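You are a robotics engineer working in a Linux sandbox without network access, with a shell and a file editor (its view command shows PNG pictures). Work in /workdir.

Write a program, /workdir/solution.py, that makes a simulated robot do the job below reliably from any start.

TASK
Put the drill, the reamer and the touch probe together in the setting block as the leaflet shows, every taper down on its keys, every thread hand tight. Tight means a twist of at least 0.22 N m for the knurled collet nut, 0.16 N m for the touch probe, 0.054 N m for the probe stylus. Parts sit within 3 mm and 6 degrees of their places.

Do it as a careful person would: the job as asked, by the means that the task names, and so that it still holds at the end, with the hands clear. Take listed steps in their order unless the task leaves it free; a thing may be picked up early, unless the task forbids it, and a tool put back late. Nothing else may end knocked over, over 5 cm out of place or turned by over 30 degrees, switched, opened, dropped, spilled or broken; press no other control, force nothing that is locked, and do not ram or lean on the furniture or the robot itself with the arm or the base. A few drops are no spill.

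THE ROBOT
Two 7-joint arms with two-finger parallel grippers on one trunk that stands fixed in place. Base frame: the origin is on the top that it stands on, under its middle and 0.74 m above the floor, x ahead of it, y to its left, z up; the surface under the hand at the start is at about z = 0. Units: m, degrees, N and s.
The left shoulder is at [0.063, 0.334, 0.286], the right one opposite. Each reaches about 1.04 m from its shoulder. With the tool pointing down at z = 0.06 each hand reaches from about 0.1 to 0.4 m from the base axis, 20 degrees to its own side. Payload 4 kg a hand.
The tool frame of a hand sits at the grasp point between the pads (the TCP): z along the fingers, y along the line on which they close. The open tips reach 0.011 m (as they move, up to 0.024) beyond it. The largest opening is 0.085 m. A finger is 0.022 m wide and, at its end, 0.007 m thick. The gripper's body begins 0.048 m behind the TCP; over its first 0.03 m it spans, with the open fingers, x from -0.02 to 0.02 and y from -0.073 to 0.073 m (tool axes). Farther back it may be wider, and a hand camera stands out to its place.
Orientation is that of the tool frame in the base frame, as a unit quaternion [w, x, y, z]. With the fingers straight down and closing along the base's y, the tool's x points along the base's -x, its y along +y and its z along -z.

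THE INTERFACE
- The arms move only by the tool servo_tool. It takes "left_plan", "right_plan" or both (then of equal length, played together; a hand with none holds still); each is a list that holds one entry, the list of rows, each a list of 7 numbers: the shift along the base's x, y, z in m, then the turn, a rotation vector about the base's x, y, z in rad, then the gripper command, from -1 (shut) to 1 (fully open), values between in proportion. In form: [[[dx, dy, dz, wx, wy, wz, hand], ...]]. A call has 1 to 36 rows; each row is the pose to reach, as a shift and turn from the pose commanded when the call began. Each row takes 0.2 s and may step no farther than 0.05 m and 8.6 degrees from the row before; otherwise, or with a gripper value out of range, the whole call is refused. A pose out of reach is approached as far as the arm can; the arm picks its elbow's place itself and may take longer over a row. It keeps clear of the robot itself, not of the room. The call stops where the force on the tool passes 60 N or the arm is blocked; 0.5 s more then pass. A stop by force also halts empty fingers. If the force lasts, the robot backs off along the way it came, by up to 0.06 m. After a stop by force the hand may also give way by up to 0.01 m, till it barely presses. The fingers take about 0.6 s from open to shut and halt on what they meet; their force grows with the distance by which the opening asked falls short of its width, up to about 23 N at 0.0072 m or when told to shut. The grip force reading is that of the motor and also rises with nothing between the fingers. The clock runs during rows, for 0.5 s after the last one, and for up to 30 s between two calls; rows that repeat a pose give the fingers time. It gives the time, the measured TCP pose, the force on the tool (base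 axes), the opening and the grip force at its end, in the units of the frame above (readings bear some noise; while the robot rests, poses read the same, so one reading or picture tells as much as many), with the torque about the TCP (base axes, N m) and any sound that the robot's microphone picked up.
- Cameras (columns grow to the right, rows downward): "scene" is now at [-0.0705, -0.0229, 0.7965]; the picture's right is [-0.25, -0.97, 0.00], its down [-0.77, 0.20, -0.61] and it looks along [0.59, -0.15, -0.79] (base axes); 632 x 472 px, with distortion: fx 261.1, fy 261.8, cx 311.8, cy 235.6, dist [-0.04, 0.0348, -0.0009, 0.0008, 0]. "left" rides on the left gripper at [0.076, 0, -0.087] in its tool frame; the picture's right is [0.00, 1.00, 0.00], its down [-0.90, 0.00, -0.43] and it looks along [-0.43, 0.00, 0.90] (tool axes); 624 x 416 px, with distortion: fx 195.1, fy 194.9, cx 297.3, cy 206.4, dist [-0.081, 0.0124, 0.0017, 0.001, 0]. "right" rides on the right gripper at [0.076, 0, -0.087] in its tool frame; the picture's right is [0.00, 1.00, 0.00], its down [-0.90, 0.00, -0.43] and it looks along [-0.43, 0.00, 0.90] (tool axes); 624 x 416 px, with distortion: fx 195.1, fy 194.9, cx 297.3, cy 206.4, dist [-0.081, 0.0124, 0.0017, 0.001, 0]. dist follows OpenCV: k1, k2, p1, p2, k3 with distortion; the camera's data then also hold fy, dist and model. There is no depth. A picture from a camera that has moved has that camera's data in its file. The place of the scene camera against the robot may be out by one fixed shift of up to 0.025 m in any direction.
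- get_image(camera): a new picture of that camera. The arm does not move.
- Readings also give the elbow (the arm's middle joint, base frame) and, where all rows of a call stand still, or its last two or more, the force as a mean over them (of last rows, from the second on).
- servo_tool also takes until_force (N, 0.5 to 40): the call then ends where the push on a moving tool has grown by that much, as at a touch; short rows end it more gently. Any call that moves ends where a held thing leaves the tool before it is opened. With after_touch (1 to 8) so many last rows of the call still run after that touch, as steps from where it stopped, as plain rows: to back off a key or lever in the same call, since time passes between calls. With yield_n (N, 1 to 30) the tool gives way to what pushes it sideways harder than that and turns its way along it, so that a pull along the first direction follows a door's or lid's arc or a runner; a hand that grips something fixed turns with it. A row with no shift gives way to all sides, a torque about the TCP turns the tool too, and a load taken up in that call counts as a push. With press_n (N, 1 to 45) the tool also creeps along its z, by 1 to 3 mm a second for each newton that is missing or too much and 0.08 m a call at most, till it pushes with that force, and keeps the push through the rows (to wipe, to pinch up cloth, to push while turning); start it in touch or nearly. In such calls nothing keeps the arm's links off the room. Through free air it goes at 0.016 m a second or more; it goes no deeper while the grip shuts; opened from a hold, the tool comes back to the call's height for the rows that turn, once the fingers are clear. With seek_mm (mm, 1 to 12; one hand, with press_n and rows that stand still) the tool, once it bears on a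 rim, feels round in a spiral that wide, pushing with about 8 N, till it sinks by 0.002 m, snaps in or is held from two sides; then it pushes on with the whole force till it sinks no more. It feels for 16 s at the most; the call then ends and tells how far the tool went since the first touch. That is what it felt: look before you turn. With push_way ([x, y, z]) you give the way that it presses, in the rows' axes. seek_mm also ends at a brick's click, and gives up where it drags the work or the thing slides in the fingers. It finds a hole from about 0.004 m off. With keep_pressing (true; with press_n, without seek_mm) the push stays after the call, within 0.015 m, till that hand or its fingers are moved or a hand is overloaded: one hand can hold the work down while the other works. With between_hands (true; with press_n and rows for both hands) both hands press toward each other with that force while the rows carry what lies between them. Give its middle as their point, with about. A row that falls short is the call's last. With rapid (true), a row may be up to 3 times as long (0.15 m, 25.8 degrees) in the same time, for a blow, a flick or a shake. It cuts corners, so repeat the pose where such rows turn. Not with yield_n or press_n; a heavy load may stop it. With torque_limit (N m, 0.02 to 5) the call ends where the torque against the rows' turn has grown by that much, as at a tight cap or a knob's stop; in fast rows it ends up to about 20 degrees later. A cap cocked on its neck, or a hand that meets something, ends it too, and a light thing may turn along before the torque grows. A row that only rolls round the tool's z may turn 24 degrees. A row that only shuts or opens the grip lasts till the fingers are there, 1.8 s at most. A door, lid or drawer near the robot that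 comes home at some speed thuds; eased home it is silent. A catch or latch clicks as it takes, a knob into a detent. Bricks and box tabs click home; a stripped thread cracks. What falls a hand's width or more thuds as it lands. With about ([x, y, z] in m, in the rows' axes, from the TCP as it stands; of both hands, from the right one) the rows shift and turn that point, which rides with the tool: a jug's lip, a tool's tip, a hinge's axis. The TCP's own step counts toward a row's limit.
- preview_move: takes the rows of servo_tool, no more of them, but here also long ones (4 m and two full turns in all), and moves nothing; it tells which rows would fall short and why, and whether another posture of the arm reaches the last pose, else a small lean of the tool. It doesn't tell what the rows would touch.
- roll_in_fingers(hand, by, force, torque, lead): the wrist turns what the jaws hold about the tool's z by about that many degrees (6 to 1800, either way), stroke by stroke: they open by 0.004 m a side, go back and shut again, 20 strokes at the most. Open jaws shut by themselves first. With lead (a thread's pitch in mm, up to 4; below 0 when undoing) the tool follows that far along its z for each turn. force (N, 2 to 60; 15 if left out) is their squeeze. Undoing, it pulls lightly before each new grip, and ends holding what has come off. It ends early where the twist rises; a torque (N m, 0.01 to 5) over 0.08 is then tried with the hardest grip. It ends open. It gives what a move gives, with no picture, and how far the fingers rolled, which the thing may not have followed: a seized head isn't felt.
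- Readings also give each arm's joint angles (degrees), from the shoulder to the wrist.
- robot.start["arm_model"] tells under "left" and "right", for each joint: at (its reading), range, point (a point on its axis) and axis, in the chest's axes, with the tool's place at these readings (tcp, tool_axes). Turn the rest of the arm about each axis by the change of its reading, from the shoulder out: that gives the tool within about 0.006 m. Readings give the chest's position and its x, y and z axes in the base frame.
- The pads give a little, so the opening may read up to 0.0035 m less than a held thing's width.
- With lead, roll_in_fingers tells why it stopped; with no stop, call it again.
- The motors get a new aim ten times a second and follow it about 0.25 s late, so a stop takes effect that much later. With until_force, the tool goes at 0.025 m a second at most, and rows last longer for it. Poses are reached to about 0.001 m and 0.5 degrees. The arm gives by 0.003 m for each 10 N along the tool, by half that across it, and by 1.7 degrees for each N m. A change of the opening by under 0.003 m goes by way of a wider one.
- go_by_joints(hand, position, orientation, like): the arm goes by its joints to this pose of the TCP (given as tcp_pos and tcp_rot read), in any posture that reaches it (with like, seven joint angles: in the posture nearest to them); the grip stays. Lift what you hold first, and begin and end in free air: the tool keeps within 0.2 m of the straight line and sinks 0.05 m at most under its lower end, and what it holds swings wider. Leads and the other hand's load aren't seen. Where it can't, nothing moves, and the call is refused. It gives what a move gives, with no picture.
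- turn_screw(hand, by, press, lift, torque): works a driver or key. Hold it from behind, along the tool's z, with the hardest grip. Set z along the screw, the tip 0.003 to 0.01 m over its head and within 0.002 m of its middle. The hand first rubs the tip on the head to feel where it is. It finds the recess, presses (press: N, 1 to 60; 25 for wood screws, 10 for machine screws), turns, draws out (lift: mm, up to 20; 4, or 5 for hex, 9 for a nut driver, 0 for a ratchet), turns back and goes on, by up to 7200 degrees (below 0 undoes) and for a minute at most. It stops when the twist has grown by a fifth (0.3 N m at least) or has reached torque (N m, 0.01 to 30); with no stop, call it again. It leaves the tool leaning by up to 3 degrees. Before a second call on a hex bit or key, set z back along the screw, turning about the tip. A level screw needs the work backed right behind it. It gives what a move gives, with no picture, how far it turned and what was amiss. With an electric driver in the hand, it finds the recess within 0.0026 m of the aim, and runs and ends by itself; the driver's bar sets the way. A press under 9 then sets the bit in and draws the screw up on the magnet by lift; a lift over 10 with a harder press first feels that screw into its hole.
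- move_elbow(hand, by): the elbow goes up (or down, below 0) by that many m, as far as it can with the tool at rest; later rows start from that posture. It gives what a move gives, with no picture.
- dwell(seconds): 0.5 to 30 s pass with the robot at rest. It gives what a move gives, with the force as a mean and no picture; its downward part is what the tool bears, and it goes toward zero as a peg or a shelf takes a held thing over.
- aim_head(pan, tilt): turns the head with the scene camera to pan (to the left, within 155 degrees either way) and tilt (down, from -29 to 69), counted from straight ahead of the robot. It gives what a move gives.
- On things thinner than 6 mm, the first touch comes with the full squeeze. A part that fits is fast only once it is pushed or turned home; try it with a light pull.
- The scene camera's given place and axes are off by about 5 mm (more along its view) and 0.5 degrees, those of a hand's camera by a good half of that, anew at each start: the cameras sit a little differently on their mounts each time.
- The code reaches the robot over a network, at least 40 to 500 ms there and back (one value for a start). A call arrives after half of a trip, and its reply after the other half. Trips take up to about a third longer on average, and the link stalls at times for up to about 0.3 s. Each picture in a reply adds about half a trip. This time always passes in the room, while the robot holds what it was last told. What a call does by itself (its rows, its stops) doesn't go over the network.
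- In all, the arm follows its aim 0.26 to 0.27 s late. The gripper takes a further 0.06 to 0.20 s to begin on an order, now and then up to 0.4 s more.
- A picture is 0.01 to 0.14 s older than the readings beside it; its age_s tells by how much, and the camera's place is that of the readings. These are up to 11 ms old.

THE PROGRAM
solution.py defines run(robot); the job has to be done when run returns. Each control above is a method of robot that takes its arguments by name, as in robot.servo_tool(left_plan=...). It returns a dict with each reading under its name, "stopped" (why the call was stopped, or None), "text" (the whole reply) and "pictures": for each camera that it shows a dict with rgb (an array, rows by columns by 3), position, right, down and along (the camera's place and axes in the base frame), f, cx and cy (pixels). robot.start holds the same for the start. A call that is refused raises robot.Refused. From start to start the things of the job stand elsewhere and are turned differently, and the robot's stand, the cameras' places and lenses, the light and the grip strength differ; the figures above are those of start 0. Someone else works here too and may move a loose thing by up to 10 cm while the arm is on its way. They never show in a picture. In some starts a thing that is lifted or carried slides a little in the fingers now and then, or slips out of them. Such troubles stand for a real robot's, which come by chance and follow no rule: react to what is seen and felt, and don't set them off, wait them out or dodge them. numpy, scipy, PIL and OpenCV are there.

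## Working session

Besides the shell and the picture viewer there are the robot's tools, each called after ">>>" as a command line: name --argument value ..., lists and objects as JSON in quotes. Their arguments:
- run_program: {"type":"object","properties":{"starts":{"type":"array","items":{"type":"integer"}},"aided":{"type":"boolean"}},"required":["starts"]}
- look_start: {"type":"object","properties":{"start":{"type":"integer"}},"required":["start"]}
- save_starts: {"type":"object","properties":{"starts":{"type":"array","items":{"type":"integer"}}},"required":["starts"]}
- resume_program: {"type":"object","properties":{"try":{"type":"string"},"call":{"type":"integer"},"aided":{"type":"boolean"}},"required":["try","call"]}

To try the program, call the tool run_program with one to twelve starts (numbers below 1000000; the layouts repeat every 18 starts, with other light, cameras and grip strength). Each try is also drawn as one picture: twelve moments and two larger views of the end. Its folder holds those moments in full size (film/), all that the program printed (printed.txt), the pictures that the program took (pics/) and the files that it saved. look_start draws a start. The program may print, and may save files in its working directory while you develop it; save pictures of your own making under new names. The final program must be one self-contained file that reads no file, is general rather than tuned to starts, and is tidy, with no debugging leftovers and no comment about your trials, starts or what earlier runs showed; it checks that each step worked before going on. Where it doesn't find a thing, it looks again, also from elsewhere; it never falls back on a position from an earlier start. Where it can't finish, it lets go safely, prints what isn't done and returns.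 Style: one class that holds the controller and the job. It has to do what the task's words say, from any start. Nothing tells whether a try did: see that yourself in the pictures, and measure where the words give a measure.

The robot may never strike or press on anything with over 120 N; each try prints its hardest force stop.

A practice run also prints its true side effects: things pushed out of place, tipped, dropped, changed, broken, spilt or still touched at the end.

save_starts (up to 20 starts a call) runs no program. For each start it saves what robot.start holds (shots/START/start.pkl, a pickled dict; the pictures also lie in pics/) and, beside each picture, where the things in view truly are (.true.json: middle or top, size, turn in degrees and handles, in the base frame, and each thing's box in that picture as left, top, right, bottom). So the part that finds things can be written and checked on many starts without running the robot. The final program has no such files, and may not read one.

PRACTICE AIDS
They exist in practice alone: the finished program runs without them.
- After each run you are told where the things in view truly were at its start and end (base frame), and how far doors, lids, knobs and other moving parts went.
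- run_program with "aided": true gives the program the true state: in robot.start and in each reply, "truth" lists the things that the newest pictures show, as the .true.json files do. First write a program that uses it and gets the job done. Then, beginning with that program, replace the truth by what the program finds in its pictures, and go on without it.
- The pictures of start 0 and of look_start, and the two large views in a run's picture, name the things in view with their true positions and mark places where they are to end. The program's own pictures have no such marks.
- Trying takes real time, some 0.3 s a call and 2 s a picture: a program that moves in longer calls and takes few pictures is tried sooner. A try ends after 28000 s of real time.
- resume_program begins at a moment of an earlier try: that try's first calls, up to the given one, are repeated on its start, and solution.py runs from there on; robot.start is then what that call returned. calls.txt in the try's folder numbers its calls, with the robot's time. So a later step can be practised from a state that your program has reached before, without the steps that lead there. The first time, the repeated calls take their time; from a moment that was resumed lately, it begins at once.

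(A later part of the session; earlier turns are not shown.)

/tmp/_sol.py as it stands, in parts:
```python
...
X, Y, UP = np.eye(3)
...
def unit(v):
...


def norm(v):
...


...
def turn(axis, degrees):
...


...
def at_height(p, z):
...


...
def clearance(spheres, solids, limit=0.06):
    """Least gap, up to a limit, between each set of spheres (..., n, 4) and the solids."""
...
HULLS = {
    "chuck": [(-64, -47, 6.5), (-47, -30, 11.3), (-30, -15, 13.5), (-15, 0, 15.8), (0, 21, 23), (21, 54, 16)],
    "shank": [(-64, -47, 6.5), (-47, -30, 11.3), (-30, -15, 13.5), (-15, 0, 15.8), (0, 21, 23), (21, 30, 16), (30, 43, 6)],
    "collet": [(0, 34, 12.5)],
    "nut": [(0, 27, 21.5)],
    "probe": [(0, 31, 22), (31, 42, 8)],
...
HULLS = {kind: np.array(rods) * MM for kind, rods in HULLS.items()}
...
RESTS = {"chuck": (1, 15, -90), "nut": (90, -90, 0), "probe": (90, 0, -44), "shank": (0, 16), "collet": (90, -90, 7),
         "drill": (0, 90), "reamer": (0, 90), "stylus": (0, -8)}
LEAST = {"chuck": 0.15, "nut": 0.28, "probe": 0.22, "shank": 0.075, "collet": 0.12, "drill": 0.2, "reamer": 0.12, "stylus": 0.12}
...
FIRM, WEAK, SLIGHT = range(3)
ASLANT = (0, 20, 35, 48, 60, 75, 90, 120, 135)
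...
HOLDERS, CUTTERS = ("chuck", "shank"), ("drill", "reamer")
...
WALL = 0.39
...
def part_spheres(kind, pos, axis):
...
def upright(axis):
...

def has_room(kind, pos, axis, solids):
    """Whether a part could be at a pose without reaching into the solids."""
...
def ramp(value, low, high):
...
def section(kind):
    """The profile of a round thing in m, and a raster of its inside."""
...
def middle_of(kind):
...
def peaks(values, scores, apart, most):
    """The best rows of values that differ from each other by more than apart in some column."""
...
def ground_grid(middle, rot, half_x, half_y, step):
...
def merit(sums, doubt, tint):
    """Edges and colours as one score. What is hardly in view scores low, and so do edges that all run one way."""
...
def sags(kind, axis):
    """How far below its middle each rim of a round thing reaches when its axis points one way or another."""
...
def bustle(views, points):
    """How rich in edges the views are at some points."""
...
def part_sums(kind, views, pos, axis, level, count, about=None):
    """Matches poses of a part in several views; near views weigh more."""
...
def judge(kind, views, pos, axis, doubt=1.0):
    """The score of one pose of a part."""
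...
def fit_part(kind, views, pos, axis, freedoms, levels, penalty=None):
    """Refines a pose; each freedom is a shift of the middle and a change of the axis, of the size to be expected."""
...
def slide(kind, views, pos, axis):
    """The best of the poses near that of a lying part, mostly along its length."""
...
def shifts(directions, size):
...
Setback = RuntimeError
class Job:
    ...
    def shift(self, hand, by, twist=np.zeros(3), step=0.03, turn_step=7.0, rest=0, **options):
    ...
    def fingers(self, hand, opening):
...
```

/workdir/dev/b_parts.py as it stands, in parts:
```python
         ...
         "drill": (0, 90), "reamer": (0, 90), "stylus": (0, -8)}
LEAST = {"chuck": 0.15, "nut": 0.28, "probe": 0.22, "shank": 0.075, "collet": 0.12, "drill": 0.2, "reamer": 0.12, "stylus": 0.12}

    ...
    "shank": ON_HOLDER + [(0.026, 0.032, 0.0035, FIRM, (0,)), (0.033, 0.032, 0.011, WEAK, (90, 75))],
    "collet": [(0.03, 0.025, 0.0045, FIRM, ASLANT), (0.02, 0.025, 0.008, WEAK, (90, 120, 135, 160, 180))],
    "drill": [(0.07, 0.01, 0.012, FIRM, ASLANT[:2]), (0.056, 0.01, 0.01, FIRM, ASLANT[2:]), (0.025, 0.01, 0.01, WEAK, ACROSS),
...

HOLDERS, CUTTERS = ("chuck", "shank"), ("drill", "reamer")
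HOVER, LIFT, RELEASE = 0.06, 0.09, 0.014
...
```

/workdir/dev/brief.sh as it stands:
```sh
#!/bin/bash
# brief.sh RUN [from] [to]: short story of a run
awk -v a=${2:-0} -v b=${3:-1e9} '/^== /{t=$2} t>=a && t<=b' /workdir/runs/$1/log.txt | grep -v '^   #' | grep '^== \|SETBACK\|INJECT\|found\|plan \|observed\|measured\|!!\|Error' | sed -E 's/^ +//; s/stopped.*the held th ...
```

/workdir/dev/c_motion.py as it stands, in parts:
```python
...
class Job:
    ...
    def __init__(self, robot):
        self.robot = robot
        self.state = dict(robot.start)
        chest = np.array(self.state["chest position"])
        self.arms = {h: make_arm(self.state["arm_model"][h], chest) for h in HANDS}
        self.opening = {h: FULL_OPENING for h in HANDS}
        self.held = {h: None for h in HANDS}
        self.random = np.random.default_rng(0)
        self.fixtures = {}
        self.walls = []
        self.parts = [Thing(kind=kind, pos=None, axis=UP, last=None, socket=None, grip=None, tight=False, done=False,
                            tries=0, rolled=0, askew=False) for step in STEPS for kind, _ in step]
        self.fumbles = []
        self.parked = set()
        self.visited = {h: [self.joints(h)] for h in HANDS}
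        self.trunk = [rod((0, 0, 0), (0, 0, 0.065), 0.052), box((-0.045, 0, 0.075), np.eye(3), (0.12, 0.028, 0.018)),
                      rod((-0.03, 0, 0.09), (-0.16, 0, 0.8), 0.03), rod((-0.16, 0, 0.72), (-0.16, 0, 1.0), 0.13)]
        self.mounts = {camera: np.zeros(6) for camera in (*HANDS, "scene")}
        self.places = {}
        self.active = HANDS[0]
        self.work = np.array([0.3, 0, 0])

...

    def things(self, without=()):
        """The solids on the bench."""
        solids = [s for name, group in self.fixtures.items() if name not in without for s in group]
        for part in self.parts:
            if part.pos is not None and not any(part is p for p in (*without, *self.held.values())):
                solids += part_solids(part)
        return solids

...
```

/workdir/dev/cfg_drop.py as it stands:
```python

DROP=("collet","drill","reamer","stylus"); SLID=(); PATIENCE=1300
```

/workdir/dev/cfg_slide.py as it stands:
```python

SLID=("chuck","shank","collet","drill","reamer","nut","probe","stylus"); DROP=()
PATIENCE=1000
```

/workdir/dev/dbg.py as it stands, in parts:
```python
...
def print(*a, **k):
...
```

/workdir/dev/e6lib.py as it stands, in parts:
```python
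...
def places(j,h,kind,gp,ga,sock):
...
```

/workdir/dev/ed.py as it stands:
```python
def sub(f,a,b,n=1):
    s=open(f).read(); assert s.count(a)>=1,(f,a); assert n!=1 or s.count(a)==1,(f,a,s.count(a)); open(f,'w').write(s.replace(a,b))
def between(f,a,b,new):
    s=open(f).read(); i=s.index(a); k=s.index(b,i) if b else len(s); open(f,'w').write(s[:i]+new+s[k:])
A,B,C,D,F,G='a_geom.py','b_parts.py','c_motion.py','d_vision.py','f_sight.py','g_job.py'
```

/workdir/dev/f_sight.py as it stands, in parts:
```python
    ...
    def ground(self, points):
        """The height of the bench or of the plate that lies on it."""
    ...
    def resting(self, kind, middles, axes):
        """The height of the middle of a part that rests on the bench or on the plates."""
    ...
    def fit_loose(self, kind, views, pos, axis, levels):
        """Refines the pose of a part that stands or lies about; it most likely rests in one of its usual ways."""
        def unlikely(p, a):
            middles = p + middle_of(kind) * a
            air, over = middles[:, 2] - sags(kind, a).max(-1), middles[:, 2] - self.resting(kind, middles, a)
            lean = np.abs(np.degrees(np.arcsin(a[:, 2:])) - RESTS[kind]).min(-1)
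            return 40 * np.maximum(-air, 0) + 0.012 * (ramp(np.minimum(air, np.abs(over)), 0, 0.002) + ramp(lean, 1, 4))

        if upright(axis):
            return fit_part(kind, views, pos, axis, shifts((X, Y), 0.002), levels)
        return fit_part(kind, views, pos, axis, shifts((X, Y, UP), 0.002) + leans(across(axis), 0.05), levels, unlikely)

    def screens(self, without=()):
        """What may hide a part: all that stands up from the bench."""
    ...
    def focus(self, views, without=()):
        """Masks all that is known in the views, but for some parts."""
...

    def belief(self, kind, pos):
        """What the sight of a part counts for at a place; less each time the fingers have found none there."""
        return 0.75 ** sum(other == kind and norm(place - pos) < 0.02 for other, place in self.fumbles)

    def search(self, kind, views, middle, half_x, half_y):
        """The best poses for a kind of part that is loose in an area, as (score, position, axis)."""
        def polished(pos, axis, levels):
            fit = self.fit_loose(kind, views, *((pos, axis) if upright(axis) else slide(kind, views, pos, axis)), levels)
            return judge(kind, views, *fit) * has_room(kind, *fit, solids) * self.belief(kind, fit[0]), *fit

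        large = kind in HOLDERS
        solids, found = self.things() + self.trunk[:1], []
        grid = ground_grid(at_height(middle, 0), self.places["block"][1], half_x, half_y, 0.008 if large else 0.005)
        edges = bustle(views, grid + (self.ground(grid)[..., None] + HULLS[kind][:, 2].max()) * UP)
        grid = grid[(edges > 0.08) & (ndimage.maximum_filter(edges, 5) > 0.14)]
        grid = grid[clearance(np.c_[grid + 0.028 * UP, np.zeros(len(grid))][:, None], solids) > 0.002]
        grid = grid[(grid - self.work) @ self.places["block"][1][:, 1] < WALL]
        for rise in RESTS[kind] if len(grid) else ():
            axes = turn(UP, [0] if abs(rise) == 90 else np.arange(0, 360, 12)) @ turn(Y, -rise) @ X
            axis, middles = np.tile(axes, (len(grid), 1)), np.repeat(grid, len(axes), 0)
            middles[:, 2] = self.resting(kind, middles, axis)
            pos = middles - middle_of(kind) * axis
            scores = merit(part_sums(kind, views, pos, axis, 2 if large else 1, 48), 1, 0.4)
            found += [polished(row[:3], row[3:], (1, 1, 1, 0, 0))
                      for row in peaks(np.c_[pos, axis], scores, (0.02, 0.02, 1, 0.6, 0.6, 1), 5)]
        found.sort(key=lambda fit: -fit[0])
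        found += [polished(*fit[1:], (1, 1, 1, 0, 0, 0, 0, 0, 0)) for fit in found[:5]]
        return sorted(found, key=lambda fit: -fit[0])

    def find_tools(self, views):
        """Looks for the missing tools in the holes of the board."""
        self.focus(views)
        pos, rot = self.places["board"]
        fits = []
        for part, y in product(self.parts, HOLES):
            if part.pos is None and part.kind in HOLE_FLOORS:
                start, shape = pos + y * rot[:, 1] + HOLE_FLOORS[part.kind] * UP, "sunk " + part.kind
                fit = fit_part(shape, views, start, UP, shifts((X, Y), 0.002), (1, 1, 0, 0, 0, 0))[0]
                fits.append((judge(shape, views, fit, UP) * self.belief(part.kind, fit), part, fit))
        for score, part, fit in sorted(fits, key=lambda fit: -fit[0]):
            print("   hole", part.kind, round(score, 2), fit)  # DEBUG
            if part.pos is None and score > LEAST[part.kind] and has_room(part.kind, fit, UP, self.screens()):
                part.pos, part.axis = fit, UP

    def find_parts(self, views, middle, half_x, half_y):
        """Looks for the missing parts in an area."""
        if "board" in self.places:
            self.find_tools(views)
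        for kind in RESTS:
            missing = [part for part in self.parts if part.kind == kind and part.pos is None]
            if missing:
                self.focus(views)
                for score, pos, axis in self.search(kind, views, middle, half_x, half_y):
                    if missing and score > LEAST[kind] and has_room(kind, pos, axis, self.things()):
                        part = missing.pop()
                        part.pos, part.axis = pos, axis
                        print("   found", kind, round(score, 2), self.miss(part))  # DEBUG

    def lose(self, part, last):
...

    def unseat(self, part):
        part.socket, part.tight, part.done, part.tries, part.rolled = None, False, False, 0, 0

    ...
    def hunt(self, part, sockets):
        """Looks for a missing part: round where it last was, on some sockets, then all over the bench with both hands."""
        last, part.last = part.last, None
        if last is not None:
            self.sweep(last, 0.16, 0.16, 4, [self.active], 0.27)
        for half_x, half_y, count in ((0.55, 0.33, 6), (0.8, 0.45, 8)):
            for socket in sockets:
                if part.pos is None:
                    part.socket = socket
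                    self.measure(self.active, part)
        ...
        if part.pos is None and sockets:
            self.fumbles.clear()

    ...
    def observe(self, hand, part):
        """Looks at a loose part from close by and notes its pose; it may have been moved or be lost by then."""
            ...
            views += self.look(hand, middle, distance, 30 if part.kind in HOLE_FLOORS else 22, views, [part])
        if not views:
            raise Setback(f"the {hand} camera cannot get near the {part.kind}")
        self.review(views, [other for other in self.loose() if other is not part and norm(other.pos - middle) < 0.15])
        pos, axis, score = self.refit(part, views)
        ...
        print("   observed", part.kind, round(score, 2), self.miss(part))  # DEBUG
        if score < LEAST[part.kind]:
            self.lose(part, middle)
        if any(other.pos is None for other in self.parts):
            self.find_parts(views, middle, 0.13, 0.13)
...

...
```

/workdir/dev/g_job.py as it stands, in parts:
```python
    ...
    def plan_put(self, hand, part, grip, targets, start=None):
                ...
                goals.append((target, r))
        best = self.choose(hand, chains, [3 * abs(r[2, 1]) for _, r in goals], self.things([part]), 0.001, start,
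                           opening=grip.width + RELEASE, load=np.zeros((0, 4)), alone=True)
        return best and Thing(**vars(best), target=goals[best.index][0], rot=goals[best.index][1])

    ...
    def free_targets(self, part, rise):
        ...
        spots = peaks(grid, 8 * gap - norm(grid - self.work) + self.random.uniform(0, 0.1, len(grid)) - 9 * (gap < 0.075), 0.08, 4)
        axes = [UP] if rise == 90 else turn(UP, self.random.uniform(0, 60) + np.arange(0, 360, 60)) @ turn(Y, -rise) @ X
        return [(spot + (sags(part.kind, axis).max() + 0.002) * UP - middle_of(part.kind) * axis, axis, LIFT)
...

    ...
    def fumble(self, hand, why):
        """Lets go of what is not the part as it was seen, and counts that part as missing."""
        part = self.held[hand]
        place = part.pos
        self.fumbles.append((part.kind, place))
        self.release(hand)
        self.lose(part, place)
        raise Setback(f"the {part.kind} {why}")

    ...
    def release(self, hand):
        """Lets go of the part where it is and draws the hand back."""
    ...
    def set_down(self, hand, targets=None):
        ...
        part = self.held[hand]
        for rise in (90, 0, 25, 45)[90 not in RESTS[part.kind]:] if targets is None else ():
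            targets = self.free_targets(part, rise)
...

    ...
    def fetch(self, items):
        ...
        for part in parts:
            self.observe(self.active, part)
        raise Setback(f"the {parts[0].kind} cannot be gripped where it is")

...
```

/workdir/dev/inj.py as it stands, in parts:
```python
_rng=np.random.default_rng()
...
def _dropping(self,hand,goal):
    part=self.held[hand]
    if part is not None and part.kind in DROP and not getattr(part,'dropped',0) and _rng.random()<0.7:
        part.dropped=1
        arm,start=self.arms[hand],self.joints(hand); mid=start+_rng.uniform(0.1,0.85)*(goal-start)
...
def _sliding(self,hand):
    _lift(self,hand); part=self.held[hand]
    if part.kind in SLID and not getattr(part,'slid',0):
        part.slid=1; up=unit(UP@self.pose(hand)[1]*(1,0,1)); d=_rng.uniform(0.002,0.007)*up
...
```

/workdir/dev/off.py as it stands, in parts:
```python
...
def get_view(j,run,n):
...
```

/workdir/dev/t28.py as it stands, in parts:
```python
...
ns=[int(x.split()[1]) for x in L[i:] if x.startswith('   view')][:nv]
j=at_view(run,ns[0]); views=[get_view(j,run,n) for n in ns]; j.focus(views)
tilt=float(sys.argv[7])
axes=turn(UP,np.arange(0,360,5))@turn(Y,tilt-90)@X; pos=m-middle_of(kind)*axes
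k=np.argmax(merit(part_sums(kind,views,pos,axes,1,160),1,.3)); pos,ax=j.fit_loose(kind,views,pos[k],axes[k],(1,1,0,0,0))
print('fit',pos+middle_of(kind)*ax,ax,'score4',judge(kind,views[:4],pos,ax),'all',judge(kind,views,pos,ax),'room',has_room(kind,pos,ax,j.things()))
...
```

View /workdir/view/a.png

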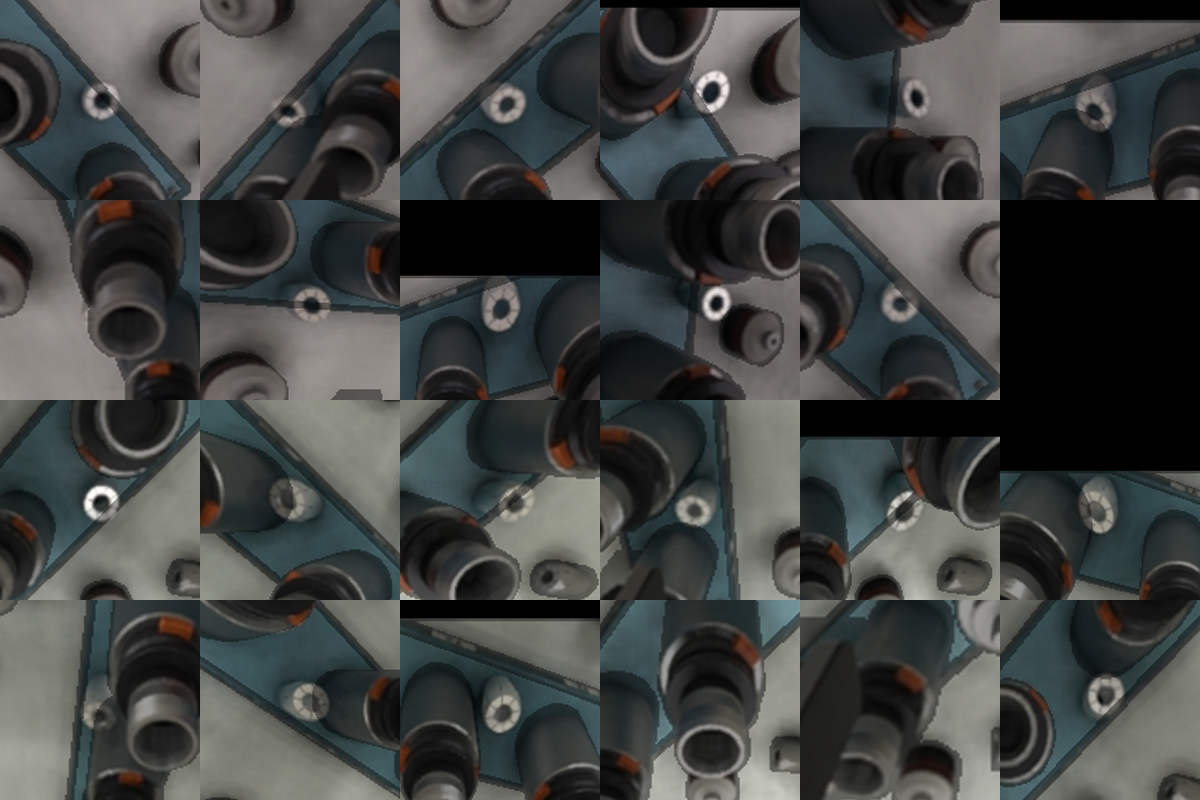

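```bash
cd /workdir/dev; python t28.py 024_start15 1436 collet 0.03 0.6 0.012 83 6 | head -3 | cut -c1-200; ./brief.sh 024_start17 900 | sed -E 's/meas [a-z]+ -?0\.[01][0-9]* [^;]*;//g' | cut -c1-4500; echo; ./brief.sh 024_start16 500 | sed -E 's/meas [a-z]+ -?0\.[01][0-9]* [^;]*;//g' | cut -c1-2500; grep -h ends ../runs/024*/log.txt | tr -d '\n' | sed 's/np.float64//g'
```

```text
fit [0.0351 0.5971 0.0118] [-0.1714 -0.9783  0.1162] score4 0.03393842057911649 all 0.032856450432803316 room True
[(151, np.float64(1.0), np.float64(0.02)), (152, np.float64(1.0), np.float64(-0.01)), (153, np.float64(1.0), np.float64(0.05)), (154, np.float64(0.62), np.float64(-0.0)), (155, np.float64(1.0), np.flo
0.123 [0.0862 0.6174 0.0117] [0.5155 0.8488 0.1174]
@914;! the right arm SLIP;@924;found chuck 0.2 err [-1,-0,-0] 75/74;obs chuck 0.25 err [-2,-1,0] 75/74;plan chuck left 55 0.012 0.0 0.066 1.2 seat;@1102;@1122;meas chuck 0.41 0.0835 err [-0,-0,-0] 0/0;meas chuck 0.42 0.0835 err [-0,-0,-0] 0/0;@1159;meas chuck 0.34 0.078 err [-0,-0,0] 0/0;meas chuck 0.35 0.077 err [-0,-0,-1] 0/0;@1174;obs collet 0.23 err [-0,-0,0] 0/0;plan collet left 20 0.03 1.3 0.045 1.9 seat;@1205;! the left arm SLIP;@1206;found collet 0.25 err [-0,-0,0] 180/180;obs collet 0.3 err [0,-0,0] 0/0;plan collet right 0 0.03 0.0 0.045 0.7 seat;@1276;INJECT drop collet [ 0.41  -0.299  0.164] [0. 0. 1.];! injected ;@1281;found collet 0.25 err [0,-0,0] 0/0;obs collet 0.27 err [-0,-0,0] 0/0;plan collet right 0 0.03 0.0 0.045 0.8 seat;@1336;@1355;meas collet 0.46 0.108 err [-0,-0,0] 0/0;meas collet 0.39 0.108 err [-0,-0,0] 0/0;@1364;obs collet 0.26 err [-0,-1,0] 180/180;plan collet right 160 0.02 6.1 0.045 9.1 aside;@1429;obs collet 0.22 err [4,1,4] 83/83;plan collet right 60 0.03 2.2 0.045 3.4 seat;! the collet has moved ;@1446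;obs collet 0.23 err [-1,-0,1] 81/83;plan collet right 60 0.03 2.2 0.045 3.6 seat;@1472;@1490;meas collet 0.28 0.109 err [0,-1,1] 0/0;meas collet 0.28 0.1085 err [0,-1,0] 0/0;@1519;meas collet 0.25 0.1085 err [0,-0,0] 0/0;meas collet 0.24 0.1085 err [0,-0,0] 0/0;@1529;obs drill 0.54 err [0,0,-0] 0/0;plan drill right 0 0.07 0.0 0.03 0.4 seat;@1556;INJECT drop drill [ 0.356 -0.144  0.165] [ 0.01 -0.02  1.  ];! injected ;@1564;found drill 0.4 err [0,0,-0] 0/0;obs drill 0.52 err [0,0,-0] 0/0;plan drill right 0 0.07 0.0 0.03 0.5 seat;@1618;@1636;meas drill 0.48 0.108 err [0,0,-0] 0/0;meas drill 0.57 0.1075 err [0,0,-1] 0/0;@1644;obs reamer 0.35 err [1,-0,-0] 0/0;plan reamer right 0 0.06 0.0 0.029 0.4 seat;@1669;@1687;meas reamer 0.2 0.1135 err [-0,-1,5] 0/0;meas reamer 0.22 0.11 err [-0,-1,2] 0/0;@1697;obs nut 0.6 err [0,-0,-0] 0/0;plan nut right 0 0.016 0.0 0.063 0.5 seat;@1727;@1839;meas nut 0.45 0.1185 err [-0,-0,-1] 0/0;meas nut 0.43 0.119 err [-0,-0,-0] 0/0;@1852;obs nut 0.58 err [-0,-0,-0] 0/0;plan nut left 0 0.016 0.0 0.063 0.9 seat;@1897;@2007;meas nut 0.42 0.1195 err [-0,-0,0] 0/0;meas nut 0.45 0.1195 err [-0,-0,0] 0/0;@2025;obs probe 0.46 err [0,-1,0] 0/0;plan probe right 0 0.016 0.0 0.064 0.4 seat;@2067;@2185;meas probe 0.33 0.108 err [-0,-0,0] 0/0;meas probe 0.42 0.108 err [-0,-0,0] 0/0;@2195;obs stylus 0.28 err [-0,0,0] 0/0;plan stylus right 0 0.015 0.0 0.033 1.5 seat;@2223;INJECT drop stylus [ 0.447 -0.359  0.137] [ 0. -0.  1.];! injected ;@2228;found stylus 0.14 err [-0,-1,3] 89/71;obs stylus 0.22 err [-1,-1,6] 89/71;plan stylus right 75 0.015 2.5 0.033 9.0 seat;! the stylus has moved ;@2298;obs stylus 0.15 err [-1,-4,2] 89/71;plan stylus right 75 0.015 3.9 0.033 8.0 seat;! the stylus is not between the fingers ;@2339;found stylus 0.14 err [-0,-1,5] 89/71;obs stylus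 0.13 err [-0,-4,4] 89/71;plan stylus right 75 0.015 3.9 0.033 7.6 seat;! the stylus is not between the fingers ;@2403;! the stylus was not found ;@2692;! the stylus was not found ;@3012;found stylus 0.15 err [-2,0,7] 89/70;obs stylus 0.17 err [0,-3,9] 90/70;plan stylus right 75 0.015 2.5 0.033 8.5 seat;! the stylus is not between the fingers ;@3226;found stylus 0.12 err [-2,-0,6] 90/71;obs stylus 0.14 err [-2,-3,2] 91/71;plan stylus right 75 0.015 2.5 0.025 9.7 seat;! the stylus has slipped out ;@3280;! the stylus was not found ;@3588;Not done (the stylus was not found): stylus on socket 3.;

@508;meas chuck 0.37 0.0775 err [0,-0,-0] 0/0;meas chuck 0.39 0.078 err [0,-0,0] 0/0;@525;obs collet 0.24 err [0,0,0] 0/0;plan collet left 0 0.03 0.0 0.045 0.3 seat;@557;INJECT drop collet [ 0.272 -0.194  0.117] [ 0. -0.  1.];! injected ;@561;found collet 0.21 err [0,0,0] 84/83;obs collet 0.27 err [-0,-0,0] 0/0;plan collet left 20 0.03 1.3 0.045 1.9 seat;! the collet is not between the fingers ;@610;found collet 0.26 err [0,-0,0] 0/0;obs collet 0.29 err [0,0,0] 0/0;plan collet left 20 0.03 1.3 0.045 2.1 seat;@660;INJECT drop collet [ 0.336 -0.252  0.145] [ 0.05 -0.02  1.  ];! injected ;@667;found collet 0.19 err [0,0,0] 84/83;obs collet 0.21 err [-0,0,0] 83/83;plan collet right 75 0.03 2.5 0.045 7.7 seat;@859;@881;meas collet 0.4 0.107 err [-0,0,-1] 0/0;meas collet 0.36 0.1075 err [-0,0,-0] 0/0;@911;meas collet 0.2 0.108 err [-0,0,0] 0/0;meas collet 0.3 0.1075 err [-0,0,-0] 0/0;@922;obs nut 0.41 err [0,0,-0] 0/0;plan nut right 35 0.016 1.6 0.063 2.6 aside;@971;obs collet 0.22 err [-0,0,1] 79/83;@998;obs collet 0.21 err [-0,0,0] 82/83;plan collet left 75 0.03 2.5 0.045 3.5 seat;@1027;@1047;meas collet 0.33 0.108 err [0,0,0] 0/0;@1078;meas collet 0.44 0.108 err [-0,-0,0] 0/0;meas collet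 0.36 0.108 err [-0,-0,0] 0/0;@1090;obs drill 0.61 err [0,0,-0] 0/0;plan drill right 0 0.07 0.0 0.03 0.5 seat;@1131;@1149;meas drill 0.56 0.108 err [-0,-0,-0] 0/0;meas drill 0.39 0.1085 err [-0,-0,0] 0/0;@1159;obs reamer 0.41 err [0,0,-0] 0/0;plan reamer right 0 0.06 0.0 0.029 0.3 seat;@1187;INJECT drop reamer [ 0.536 -0.324  0.12 ] [-0.   -0.02  1.  ];! injected ;@1192;found reamer 0.28 err [-0,0,0] 76/76;obs reamer 0.35 err [-0,0,1] 76/76;plan reamer right 75 0.054 3.3 0.029 5.8 seat;@1245;@1264;meas reamer 0.28 0.1125 err [-0,-0,4] 0/0;@1294;@1328;meas reamer 0.28 0.1075 err [-0,-0,-0] 0/0;@1340;obs nut 0.48 err [0,0,-0] 0/0;plan nut right 0 0.016 0.0 0.063 0.5 seat;@1366;@1477;meas nut 0.41 0.1195 err [0,-0,0] 0/0;meas nut 0.42 0.1195 err [0,-0,0] 0/0;@1490;obs nut 0.51 err [-0,1,-0] 0/0;plan nut right 0 0.016 0.0 0.063 0.6 seat;@1522;@1643;meas nut 0.43 0.12 err [0,-0,0] 0/0;meas nut 0.41 0.12 err [0,-0,0] 0/0;@1654;obs probe 0.37 err [0,-0,0] 0/0;plan probe right 0 0.016 0.0 0.064 1.2 seat;@1682;@1791;meas probe 0.36 0.1085 err [0,1,0] 0/0;meas probe 0.39 0.1085 err [0,1,0] 0/0;@1801;obs stylus 0.34 err [0,0,0] 0/0;plan stylus right 0 0.015 0.0 0.033 1.5 seat;@1829;@1931;meas stylus 0.29 0.145 err [0,-0,0] 0/0;meas stylus 0.32 0.145 err [0,-0,0] 0/0;@1944;
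   ends [(0.058), (0.022)]   ends [(0.021), (0.07)]
```

View /workdir/view/a.png

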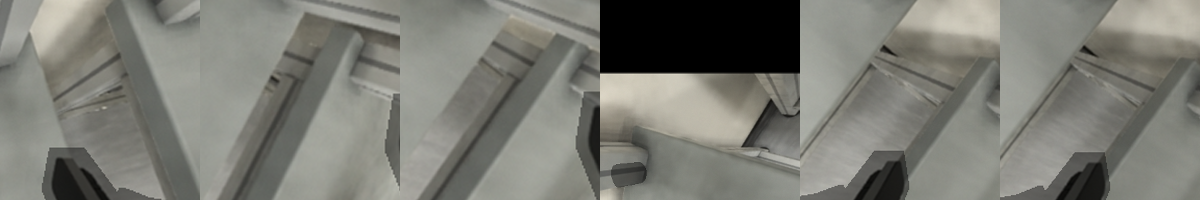

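```bash
cd /workdir/dev; python t28.py 024_start17 2298 stylus 0.432 -0.307 0.012 71 3 | cut -c1-250; for r in 16 17 11; do awk '/plan collet (left|right) (20|60) /{n=14} n>0{n--; print}' ../runs/024_start$r/log.txt | grep 'plan\|0.0,0.0,\|SETBACK\|hover\|in hand' | sed -E "s/'stopped': /S:/; s/\{'until_force': /uf/; s/^ +//; s/F\[.*Mz[^ ]* //" | cut -c1-110 | head -9; done
```

```text
fit [ 0.4316 -0.3097  0.0129] [ 0.0293 -0.9486  0.3151] score4 0.05497073911628762 all 0.05497073911628762 room False
[(195, np.float64(0.15), np.float64(0.0)), (196, np.float64(0.47), np.float64(0.08)), (197, np.float64(0.34), np.float64(0.09))]
0.068 [ 0.3573 -0.3974  0.007 ] [ 0.2701 -0.9502 -0.1557]
0.066 [ 0.3578 -0.397   0.0069] [ 0.2841 -0.9475 -0.1468]
0.064 [ 0.3602 -0.3967  0.0066] [ 0.1351 -0.981  -0.1393]
0.064 [ 0.3601 -0.3961  0.0067] [ 0.1575 -0.9777 -0.1389]
plan collet left 20 0.03 1.3 0.045 1.9 plan_seat
#246 t597.8 l 2r [0.0,0.0,0.0] 0d  -> [309.9,-342.3,95.7] o45.4 
hover 0.31 0.33 1.0 [-0.0162 -0.0575  0.    ] err [-0.1, -0.1, 0.0] tilt 0/0
#252 t607.3 l 2r [0.0,0.0,0.0] 0d  -> [337.7,-387.0,48.1] o0.0 
#253 t608.8 l 2r [0.0,0.0,0.0] 0d  -> [337.7,-387.0,48.1] o38.8 
SETBACK the collet is not between the fingers 
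#255 t612.1 l 2r [0.0,0.0,0.0] 0d  -> [327.4,-368.7,104.0] o85.3 
plan collet left 20 0.03 1.3 0.045 2.1 plan_seat
#268 t647.0 l 2r [0.0,0.0,0.0] 0d  -> [290.4,-402.8,93.7] o45.0 
plan collet left 20 0.03 1.3 0.045 1.9 plan_seat
#540 t1191.5 l 2r [0.0,0.0,0.0] 0d  -> [336.1,-276.4,93.4] o45.9 
hover 0.27 0.32 1.0 [-0.0162 -0.0259  0.    ] err [-0.9, -0.8, 0.0] tilt 0/0
#546 t1201.1 l 2r [0.0,0.0,0.0] 0d  -> [338.9,-327.5,48.5] o24.4 
in hand collet 20 1.3 believed err [0.8, 0.0, 0.3] tilt 0/0
#548 t1203.5 l 6r [0.0,0.0,30.0] 0d uf25} -> [339.3,-327.8,79.4] o24.4 
#549 t1205.0 l 4r [0.0,0.0,60.0] 0d  -> [339.1,-326.2,138.8] o11.2 
plan collet right 60 0.03 2.2 0.045 3.4 plan_seat
#650 t1443.9 r 2r [0.0,0.0,0.0] 0d  -> [320.3,100.8,88.6] o44.8 
plan collet left 60 0.03 2.2 0.045 3.6 plan_seat
#367 t972.4 l 2r [0.0,0.0,0.0] 0d  -> [234.3,-132.5,105.7] o44.8 
hover 0.23 0.18 0.96 [ 0.1126 -0.0397 -0.0388] err [-1.0, -0.8, 2.1] tilt 77/83
#373 t980.5 l 2r [0.0,0.0,0.0] 0d  -> [199.0,-147.1,34.4] o23.8 
in hand collet 60 2.2 believed err [0.5, -0.2, -2.4] tilt 77/83
#375 t982.7 l 6r [0.0,0.0,30.0] 0d uf25} -> [199.0,-147.0,64.8] o0.0 
SETBACK the collet has slipped out 
```

View /workdir/view/a.png

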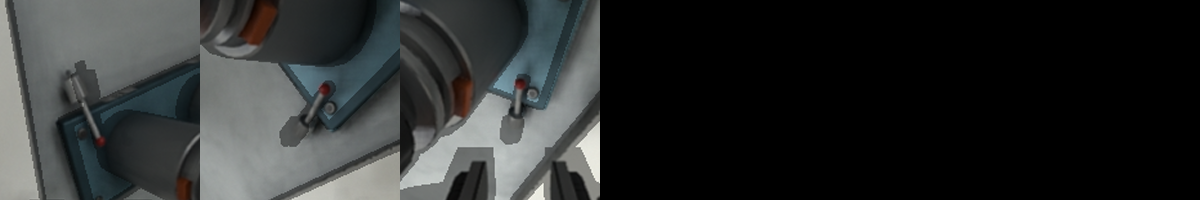

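```bash
cd /workdir/dev; cp f_sight.py /tmp/f_sight.024; cp g_job.py /tmp/g_job.024; cat > /tmp/e.py <<'E'
from ed import *
sub(B,'''    "collet": [(0.03, 0.025, 0.0045, FIRM, ASLANT), (0.02''','''    "collet": [(0.03, 0.025, 0.0045, FIRM, ASLANT[:2]), (0.0295, 0.025, 0.0075, FIRM, ASLANT[2:]),
               (0.02''')
sub(B,'LEAST = {','LEANS = (-72, -22, -12, 12, 22, 72)\nLEAST = {')
sub(F,'''            return 40 * np.maximum(-air, 0) + 0.012 * (ramp(np.minimum(air, np.abs(over)), 0, 0.002) + ramp(lean, 1, 4))

        if upright(axis):
            return fit_part(kind, views, pos, axis, shifts((X, Y), 0.002), levels)
''','''            return 40 * np.maximum(-air, 0) + weight * (ramp(np.minimum(air, np.abs(over)), 0, 0.002) + ramp(lean, 1, 4))

        if upright(axis):
            return fit_part(kind, views, pos, axis, shifts((X, Y), 0.002), levels)
        weight = 0.03 if clearance(part_spheres(kind, pos, axis), self.fixed()) > 0.005 else 0.008
''')
sub(C,'''        solids = [s for name, group in self.fixtures.items() if name not in without for s in group]
''','''        solids = self.fixed(without)
''')
sub(C,'''    def things(self, without=()):''','''    def fixed(self, without=()):
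        return [solid for name, group in self.fixtures.items() if name not in without for solid in group]

    def things(self, without=()):''')
between(F,'    def belief(self','    def find_tools','''    def belief(self, kind, pos):
        """What the sight of a part counts for at a place; less each time it has come to nothing there or near by."""
        apart = np.array([norm(place - pos) for other, place in self.letdowns if other == kind])
        return 0.82 ** np.sum(apart < 0.025) * 0.93 ** np.sum(apart < 0.15)

    def rest_poses(self, kind, grid):
        """Groups of poses for a part at some places: one for each way it rests, and one where it leans on a plate."""
        for rises in [(rise,) for rise in RESTS[kind]] + [LEANS]:
            axes = np.concatenate([turn(UP, [0] if abs(rise) == 90 else np.arange(0, 360, 12)) @ turn(Y, -rise) @ X
                                   for rise in rises if abs(rise) < 50 or kind in SQUAT or rises != LEANS])
            axis, middles = np.tile(axes, (len(grid), 1)), np.repeat(grid, len(axes), 0)
            if rises == LEANS:
                reach = 0.5 * np.ptp(section(kind)[0]) * unit(axis * (1, 1, 0))
                astride = self.ground(middles + reach) != self.ground(middles - reach)
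                axis, middles = axis[astride], middles[astride]
                middles[:, 2] = sags(kind, axis).max(-1)
            else:
                middles[:, 2] = self.resting(kind, middles, axis)
            if len(axis):
                yield middles - middle_of(kind) * axis, axis

    def search(self, kind, views, middle, half_x, half_y):
        """The best poses for a kind of part that is loose in an area, as (score, position, axis)."""
        def polished(pos, axis, levels):
            fit = self.fit_loose(kind, views, *((pos, axis) if upright(axis) else slide(kind, views, pos, axis)), levels)
            return judge(kind, views, *fit) * has_room(kind, *fit, solids) * self.belief(kind, fit[0]), *fit

        large = kind in HOLDERS
        solids, found = self.screens() + self.trunk[:1], []
        grid = ground_grid(at_height(middle, 0), self.places["block"][1], half_x, half_y, 0.008 if large else 0.005)
        edges = bustle(views, grid + (self.ground(grid)[..., None] + HULLS[kind][:, 2].max()) * UP)
        grid = grid[(edges > 0.08) & (ndimage.maximum_filter(edges, 5) > 0.14)]
        grid = grid[clearance(np.c_[grid + 0.028 * UP, np.zeros(len(grid))][:, None], solids) > 0.002]
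        grid = grid[(grid - self.work) @ self.places["block"][1][:, 1] < WALL]
        for pos, axis in self.rest_poses(kind, grid):
            scores = merit(part_sums(kind, views, pos, axis, 2 if large else 1, 48), 1, 0.4)
            found += [polished(row[:3], row[3:], (1, 1, 1, 0, 0))
                      for row in peaks(np.c_[pos, axis], scores, (0.02, 0.02, 1, 0.6, 0.6, 0.25), 5)]
        found.sort(key=lambda fit: -fit[0])
        found += [polished(*fit[1:], (1, 1, 1, 0, 0, 0, 0, 0, 0)) for fit in found[:5]]
        return sorted(found, key=lambda fit: -fit[0])

''')
sub(B,'HOLDERS, CUTTERS = ("chuck", "shank"), ("drill", "reamer")','HOLDERS, CUTTERS, SQUAT = ("chuck", "shank"), ("drill", "reamer"), ("collet", "nut", "probe")')
sub(F,'has_room(kind, pos, axis, self.things()):','has_room(kind, pos, axis, self.screens()):')
sub(F,'self.fumbles.clear()','self.letdowns.clear()')
sub(C,'self.fumbles = []','self.letdowns = []')
sub(F,'''    def unseat(self, part):''','''    def give_up(self, part):
        """Counts a part as missing where it seemed to be."""
        self.letdowns.append((part.kind, part.pos))
        self.lose(part, part.pos)

    def unseat(self, part):''')
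sub(F,'''        if score < LEAST[part.kind]:
            self.lose(part, middle)
''','''        if score < LEAST[part.kind]:
            self.give_up(part)
''')
sub(G,'''        part = self.held[hand]
        place = part.pos
        self.fumbles.append((part.kind, place))
        self.release(hand)
        self.lose(part, place)
''','''        part = self.held[hand]
        self.release(hand)
        self.give_up(part)
''')
sub(G,'''            self.observe(self.active, part)
        raise''','''            self.give_up(part)
        raise''')
sub(G,'for rise in (90, 0, 25, 45)[90','for rise in (90, 0, 25, -25, 50, -50, 70, -90)[90')
sub(G,'axes = [UP] if rise == 90 else turn(UP, self.random.uniform(0, 60) + np.arange(0, 360, 60)) @ turn(Y, -rise) @ X','axes = turn(UP, self.random.uniform(0, 60) + np.arange(0, 360, 60 if abs(rise) < 90 else 360)) @ turn(Y, -rise) @ X')
sub(G,'''self.things([part]), 0.001, start,
                           opening''','''self.things([part]),
                           -0.0005 if self.held[hand] else 0.001, start, opening''')
sub('t28.py','views=[get_view(j,run,n) for n in ns]; j.focus(views)','''views=[get_view(j,run,n) for n in ns]
for p in j.parts:
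    if p.kind==kind and p.pos is not None and norm(p.pos-m)<0.06: p.pos=None
j.focus(views)''')
E
PYTHONPATH=. python /tmp/e.py; for t in 2228 2298 2339 3012; do python t28.py 024_start17 $t stylus 0.432 -0.307 0.012 71 4 | cut -c1-200 | sed -n '1p;3,4p'; done;  python t28.py 024_start11 588 collet 0.322 -0.182 0.029 0 4 | sed -n '1p;3,4p'; cat t23.py
```

```text
fit [ 0.432  -0.3101  0.0132] [0.2089 0.9198 0.3322] score4 0.04558760862032183 all 0.04558760862032183 room True
0.166 [ 0.4429 -0.3153  0.0131] [0.6286 0.7003 0.3382]
0.158 [ 0.4428 -0.3158  0.0129] [0.6307 0.7157 0.3   ]
fit [ 0.4303 -0.3118  0.0138] [0.07   0.9296 0.3618] score4 0.03680542370526039 all 0.03680542370526039 room True
0.217 [ 0.4422 -0.3154  0.0133] [0.6285 0.6964 0.3462]
0.165 [ 0.4398 -0.3131  0.0137] [0.7304 0.5959 0.3338]
fit [ 0.432  -0.3084  0.0135] [0.3221 0.8827 0.3423] score4 0.04424253795685378 all 0.04424253795685378 room True
0.214 [ 0.4411 -0.3134  0.0134] [0.635  0.6872 0.353 ]
0.211 [ 0.4411 -0.3136  0.0136] [0.6283 0.6999 0.3396]
fit [ 0.432  -0.3088  0.0131] [0.419  0.8507 0.3174] score4 0.04299692231834888 all 0.04299692231834888 room True
0.193 [ 0.4406 -0.315   0.0166] [0.5999 0.7871 0.1436]
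0.192 [ 0.4406 -0.3149  0.0162] [0.6014 0.7836 0.1558]
fit [ 0.3225 -0.183   0.029 ] [0. 0. 1.] score4 0.3381724599914591 all 0.3381724599914591 room False
0.35 [ 0.3221 -0.1831  0.0282] [0.018  0.0044 0.9998]
0.338 [ 0.3225 -0.183   0.029 ] [0. 0. 1.]
from off import *
for run in sys.argv[1:]:
    L=open(f'/workdir/runs/{run}/log.txt').read(); n=int(L[:L.index('calibration')].split('view ')[-1].split()[0])
    j=at_view(run,n+1); views=[get_view(j,run,i) for i in range(2,n+1)]
    j.state['truth']=[t for v in views for t in v.truth]
    for p in j.parts: p.pos=None
    t=time.process_time(); j.find_parts(views,j.work,.55,.33); print(run,'cpu',time.process_time()-t,[p.kind for p in j.parts if p.pos is None])
```

```bash
cd /workdir/dev; cat > /tmp/e.py <<'E'
from ed import *
sub(F,'''            fit = self.fit_loose(kind, views, *((pos, axis) if upright(axis) else slide(kind, views, pos, axis)), levels)
            return judge(kind, views, *fit) * has_room(kind, *fit, solids) * self.belief(kind, fit[0]), *fit
''','''            pos, axis = self.fit_loose(kind, views, *((pos, axis) if upright(axis) else slide(kind, views, pos, axis)), levels)
            possible = has_room(kind, pos, axis, solids) and (upright(axis) or abs(axis[2]) < 0.992)
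            return possible * judge(kind, views, pos, axis) * self.belief(kind, pos), pos, axis
''')
sub(G,'''            self.give_up(part)
        raise Setback(f"the {parts[0]''','''            self.letdowns.append((part.kind, part.pos))
            self.observe(self.active, part)
        raise Setback(f"the {parts[0]''')
sub(F,'''        if not views:
            raise Setback(f"the {hand} camera''','''        if not views:
            self.give_up(part)
            raise Setback(f"the {hand} camera''')
E
PYTHONPATH=. python /tmp/e.py; (python t23.py 024_start11 024_start15 023_start6 > /tmp/o1 &  python t23.py 024_start16 024_start17 023_start7 > /tmp/o2; wait); cat /tmp/o1 /tmp/o2 | grep -v hole | sed -E 's/^ +found //; s/\.[0-9]([],])/\1/g; s/, /,/g; s/ tilt / /; s/ err / /' | tr '\n' ';' | sed 's/\];/]\n/g'
```

```text
chuck 0.31 [-1,-1,-0] 89/88;chuck 0.22 [-0,0,1] 75/75;nut 0.6 [-0,-1,-0] 0/0;nut 0.51 [0,-1,-0] 0/0;probe 0.37 [-0,-1,0] 0/0;shank 0.13 [0,-1,0] 75/74;collet 0.32 [0,-1,0] 0/0;collet 0.29 [0,-1,0] 0/0;024_start11 cpu 149.65716867 []
chuck 0.3 [1,0,1] 101/98;chuck 0.25 [1,-1,0] 90/90;nut 0.66 [0,-0,-0] 0/0;nut 0.41 [0,-0,-0] 0/0;probe 0.41 [0,0,0] 0/0;shank 0.16 [-0,0,0] 74/74;collet 0.28 [-0,-0,0] 0/0;collet 0.24 [0,0,0] 0/0;024_start15 cpu 153.700043398 []
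chuck 0.28 [0,-0,-0] 90/89;chuck 0.27 [-2,-0,0] 88/86;nut 0.56 [0,-1,-0] 0/0;nut 0.39 [-0,-0,-0] 0/0;probe 0.4 [-0,-0,0] 0/0;shank 0.16 [-1,-1,0] 74/74;collet 0.29 [-0,-1,0] 0/0;collet 0.22 [-0,-1,0] 0/0;023_start6 cpu 140.232698421 []
chuck 0.29 [1,1,0] 90/89;chuck 0.2 [1,-0,-0] 90/88;nut 0.56 [-0,0,-0] 0/0;nut 0.44 [0,-0,-0] 0/0;probe 0.42 [0,-0,0] 0/0;shank 0.19 [0,-0,-0] 89/89;collet 0.31 [0,0,0] 0/0;collet 0.27 [-0,-0,0] 0/0;024_start16 cpu 140.723847782 []
chuck 0.23 [0,-1,-0] 89/88;chuck 0.17 [-0,0,1] 91/89;nut 0.58 [-0,-0,-0] 0/0;nut 0.56 [0,0,-0] 0/0;probe 0.41 [-0,-1,0] 0/0;shank 0.17 [0,-1,0] 75/74;collet 0.29 [-0,-0,0] 0/0;collet 0.26 [-0,-0,0] 0/0;024_start17 cpu 153.41672926200002 []
chuck 0.22 [2,0,1] 76/75;chuck 0.17 [0,-1,1] 92/91;nut 0.63 [-0,-0,-0] 0/0;nut 0.57 [-0,-1,-0] 0/0;probe 0.46 [-0,-1,0] 0/0;shank 0.12 [-0,-1,0] 74/74;collet 0.24 [-0,-1,0] 0/0;collet 0.19 [-0,-0,0] 84/83;023_start7 cpu 145.563320584 []
```

```bash
cd /workdir/dev; python t23.py 024_start11 | tail -1; cp f_sight.py /tmp/f_new; sed -i 's/for rise in RESTS\[kind\]\] + \[LEANS\]:/for rise in RESTS[kind]]:/' f_sight.py; python t23.py 024_start11 | tail -1; cp /tmp/f_new f_sight.py; grep -c 'LEANS\]:' f_sight.py
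```

```text
024_start11 cpu 109.928430208 []
024_start11 cpu 69.846104354 []
1
```

```bash
cd /workdir/dev; python - <<'E'
from ed import *
sub('inj.py',"""    if part is not None and part.kind in DROP and not getattr(part,'dropped',0) and _rng.random()<0.7:
""","""    if part is not None and not hasattr(part,'dropped'): part.dropped=_rng.random()>DROP.get(part.kind,0)
    if part is not None and not part.dropped and _rng.random()<0.7:
""")
sub('inj.py',"""    if part.kind in SLID and""","""    if not hasattr(part,'dropped'): part.dropped=_rng.random()>DROP.get(part.kind,0)
    if not part.dropped and _rng.random()<0.25:
        part.dropped=1; self.shift(hand,-_rng.uniform(0,0.04)*UP); print('INJECT drop in lift',part.kind)
        self.opening[hand]=part.grip.width+0.012; self.shift(hand,0.03*UP,step=0.01); self.fingers(hand,0)
        raise Setback('injected')
    if part.kind in SLID and""")
E
echo '
DROP=dict(chuck=.25,shank=.3,collet=.5,drill=.9,reamer=.9,nut=.5,probe=.6,stylus=1); SLID=(); PATIENCE=1300' > cfg_drop.py; sed -i 's/DROP=()/DROP={}/' cfg_slide.py; ./build.sh dbg.py inj.py cfg_drop.py e9.py; cat > story.sh <<'E'
#!/bin/bash
# story.sh RUN: only the passes round trouble
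./brief.sh $1 $2 $3 | sed -E 's/meas [a-z]+ -?0\.[01][0-9]* [^;]*;/m;/g' | tr '@' '\n' | awk '/INJECT|!|found/{n=3} n>0{n--; printf "@%s",$0; next} {printf "."}' | sed -E 's/! injected ;//g; s/ err / /g; s/INJECT //g; s/-0([],])/0\1/g'; echo
E
chmod +x story.sh
```

```text
(no output)
```

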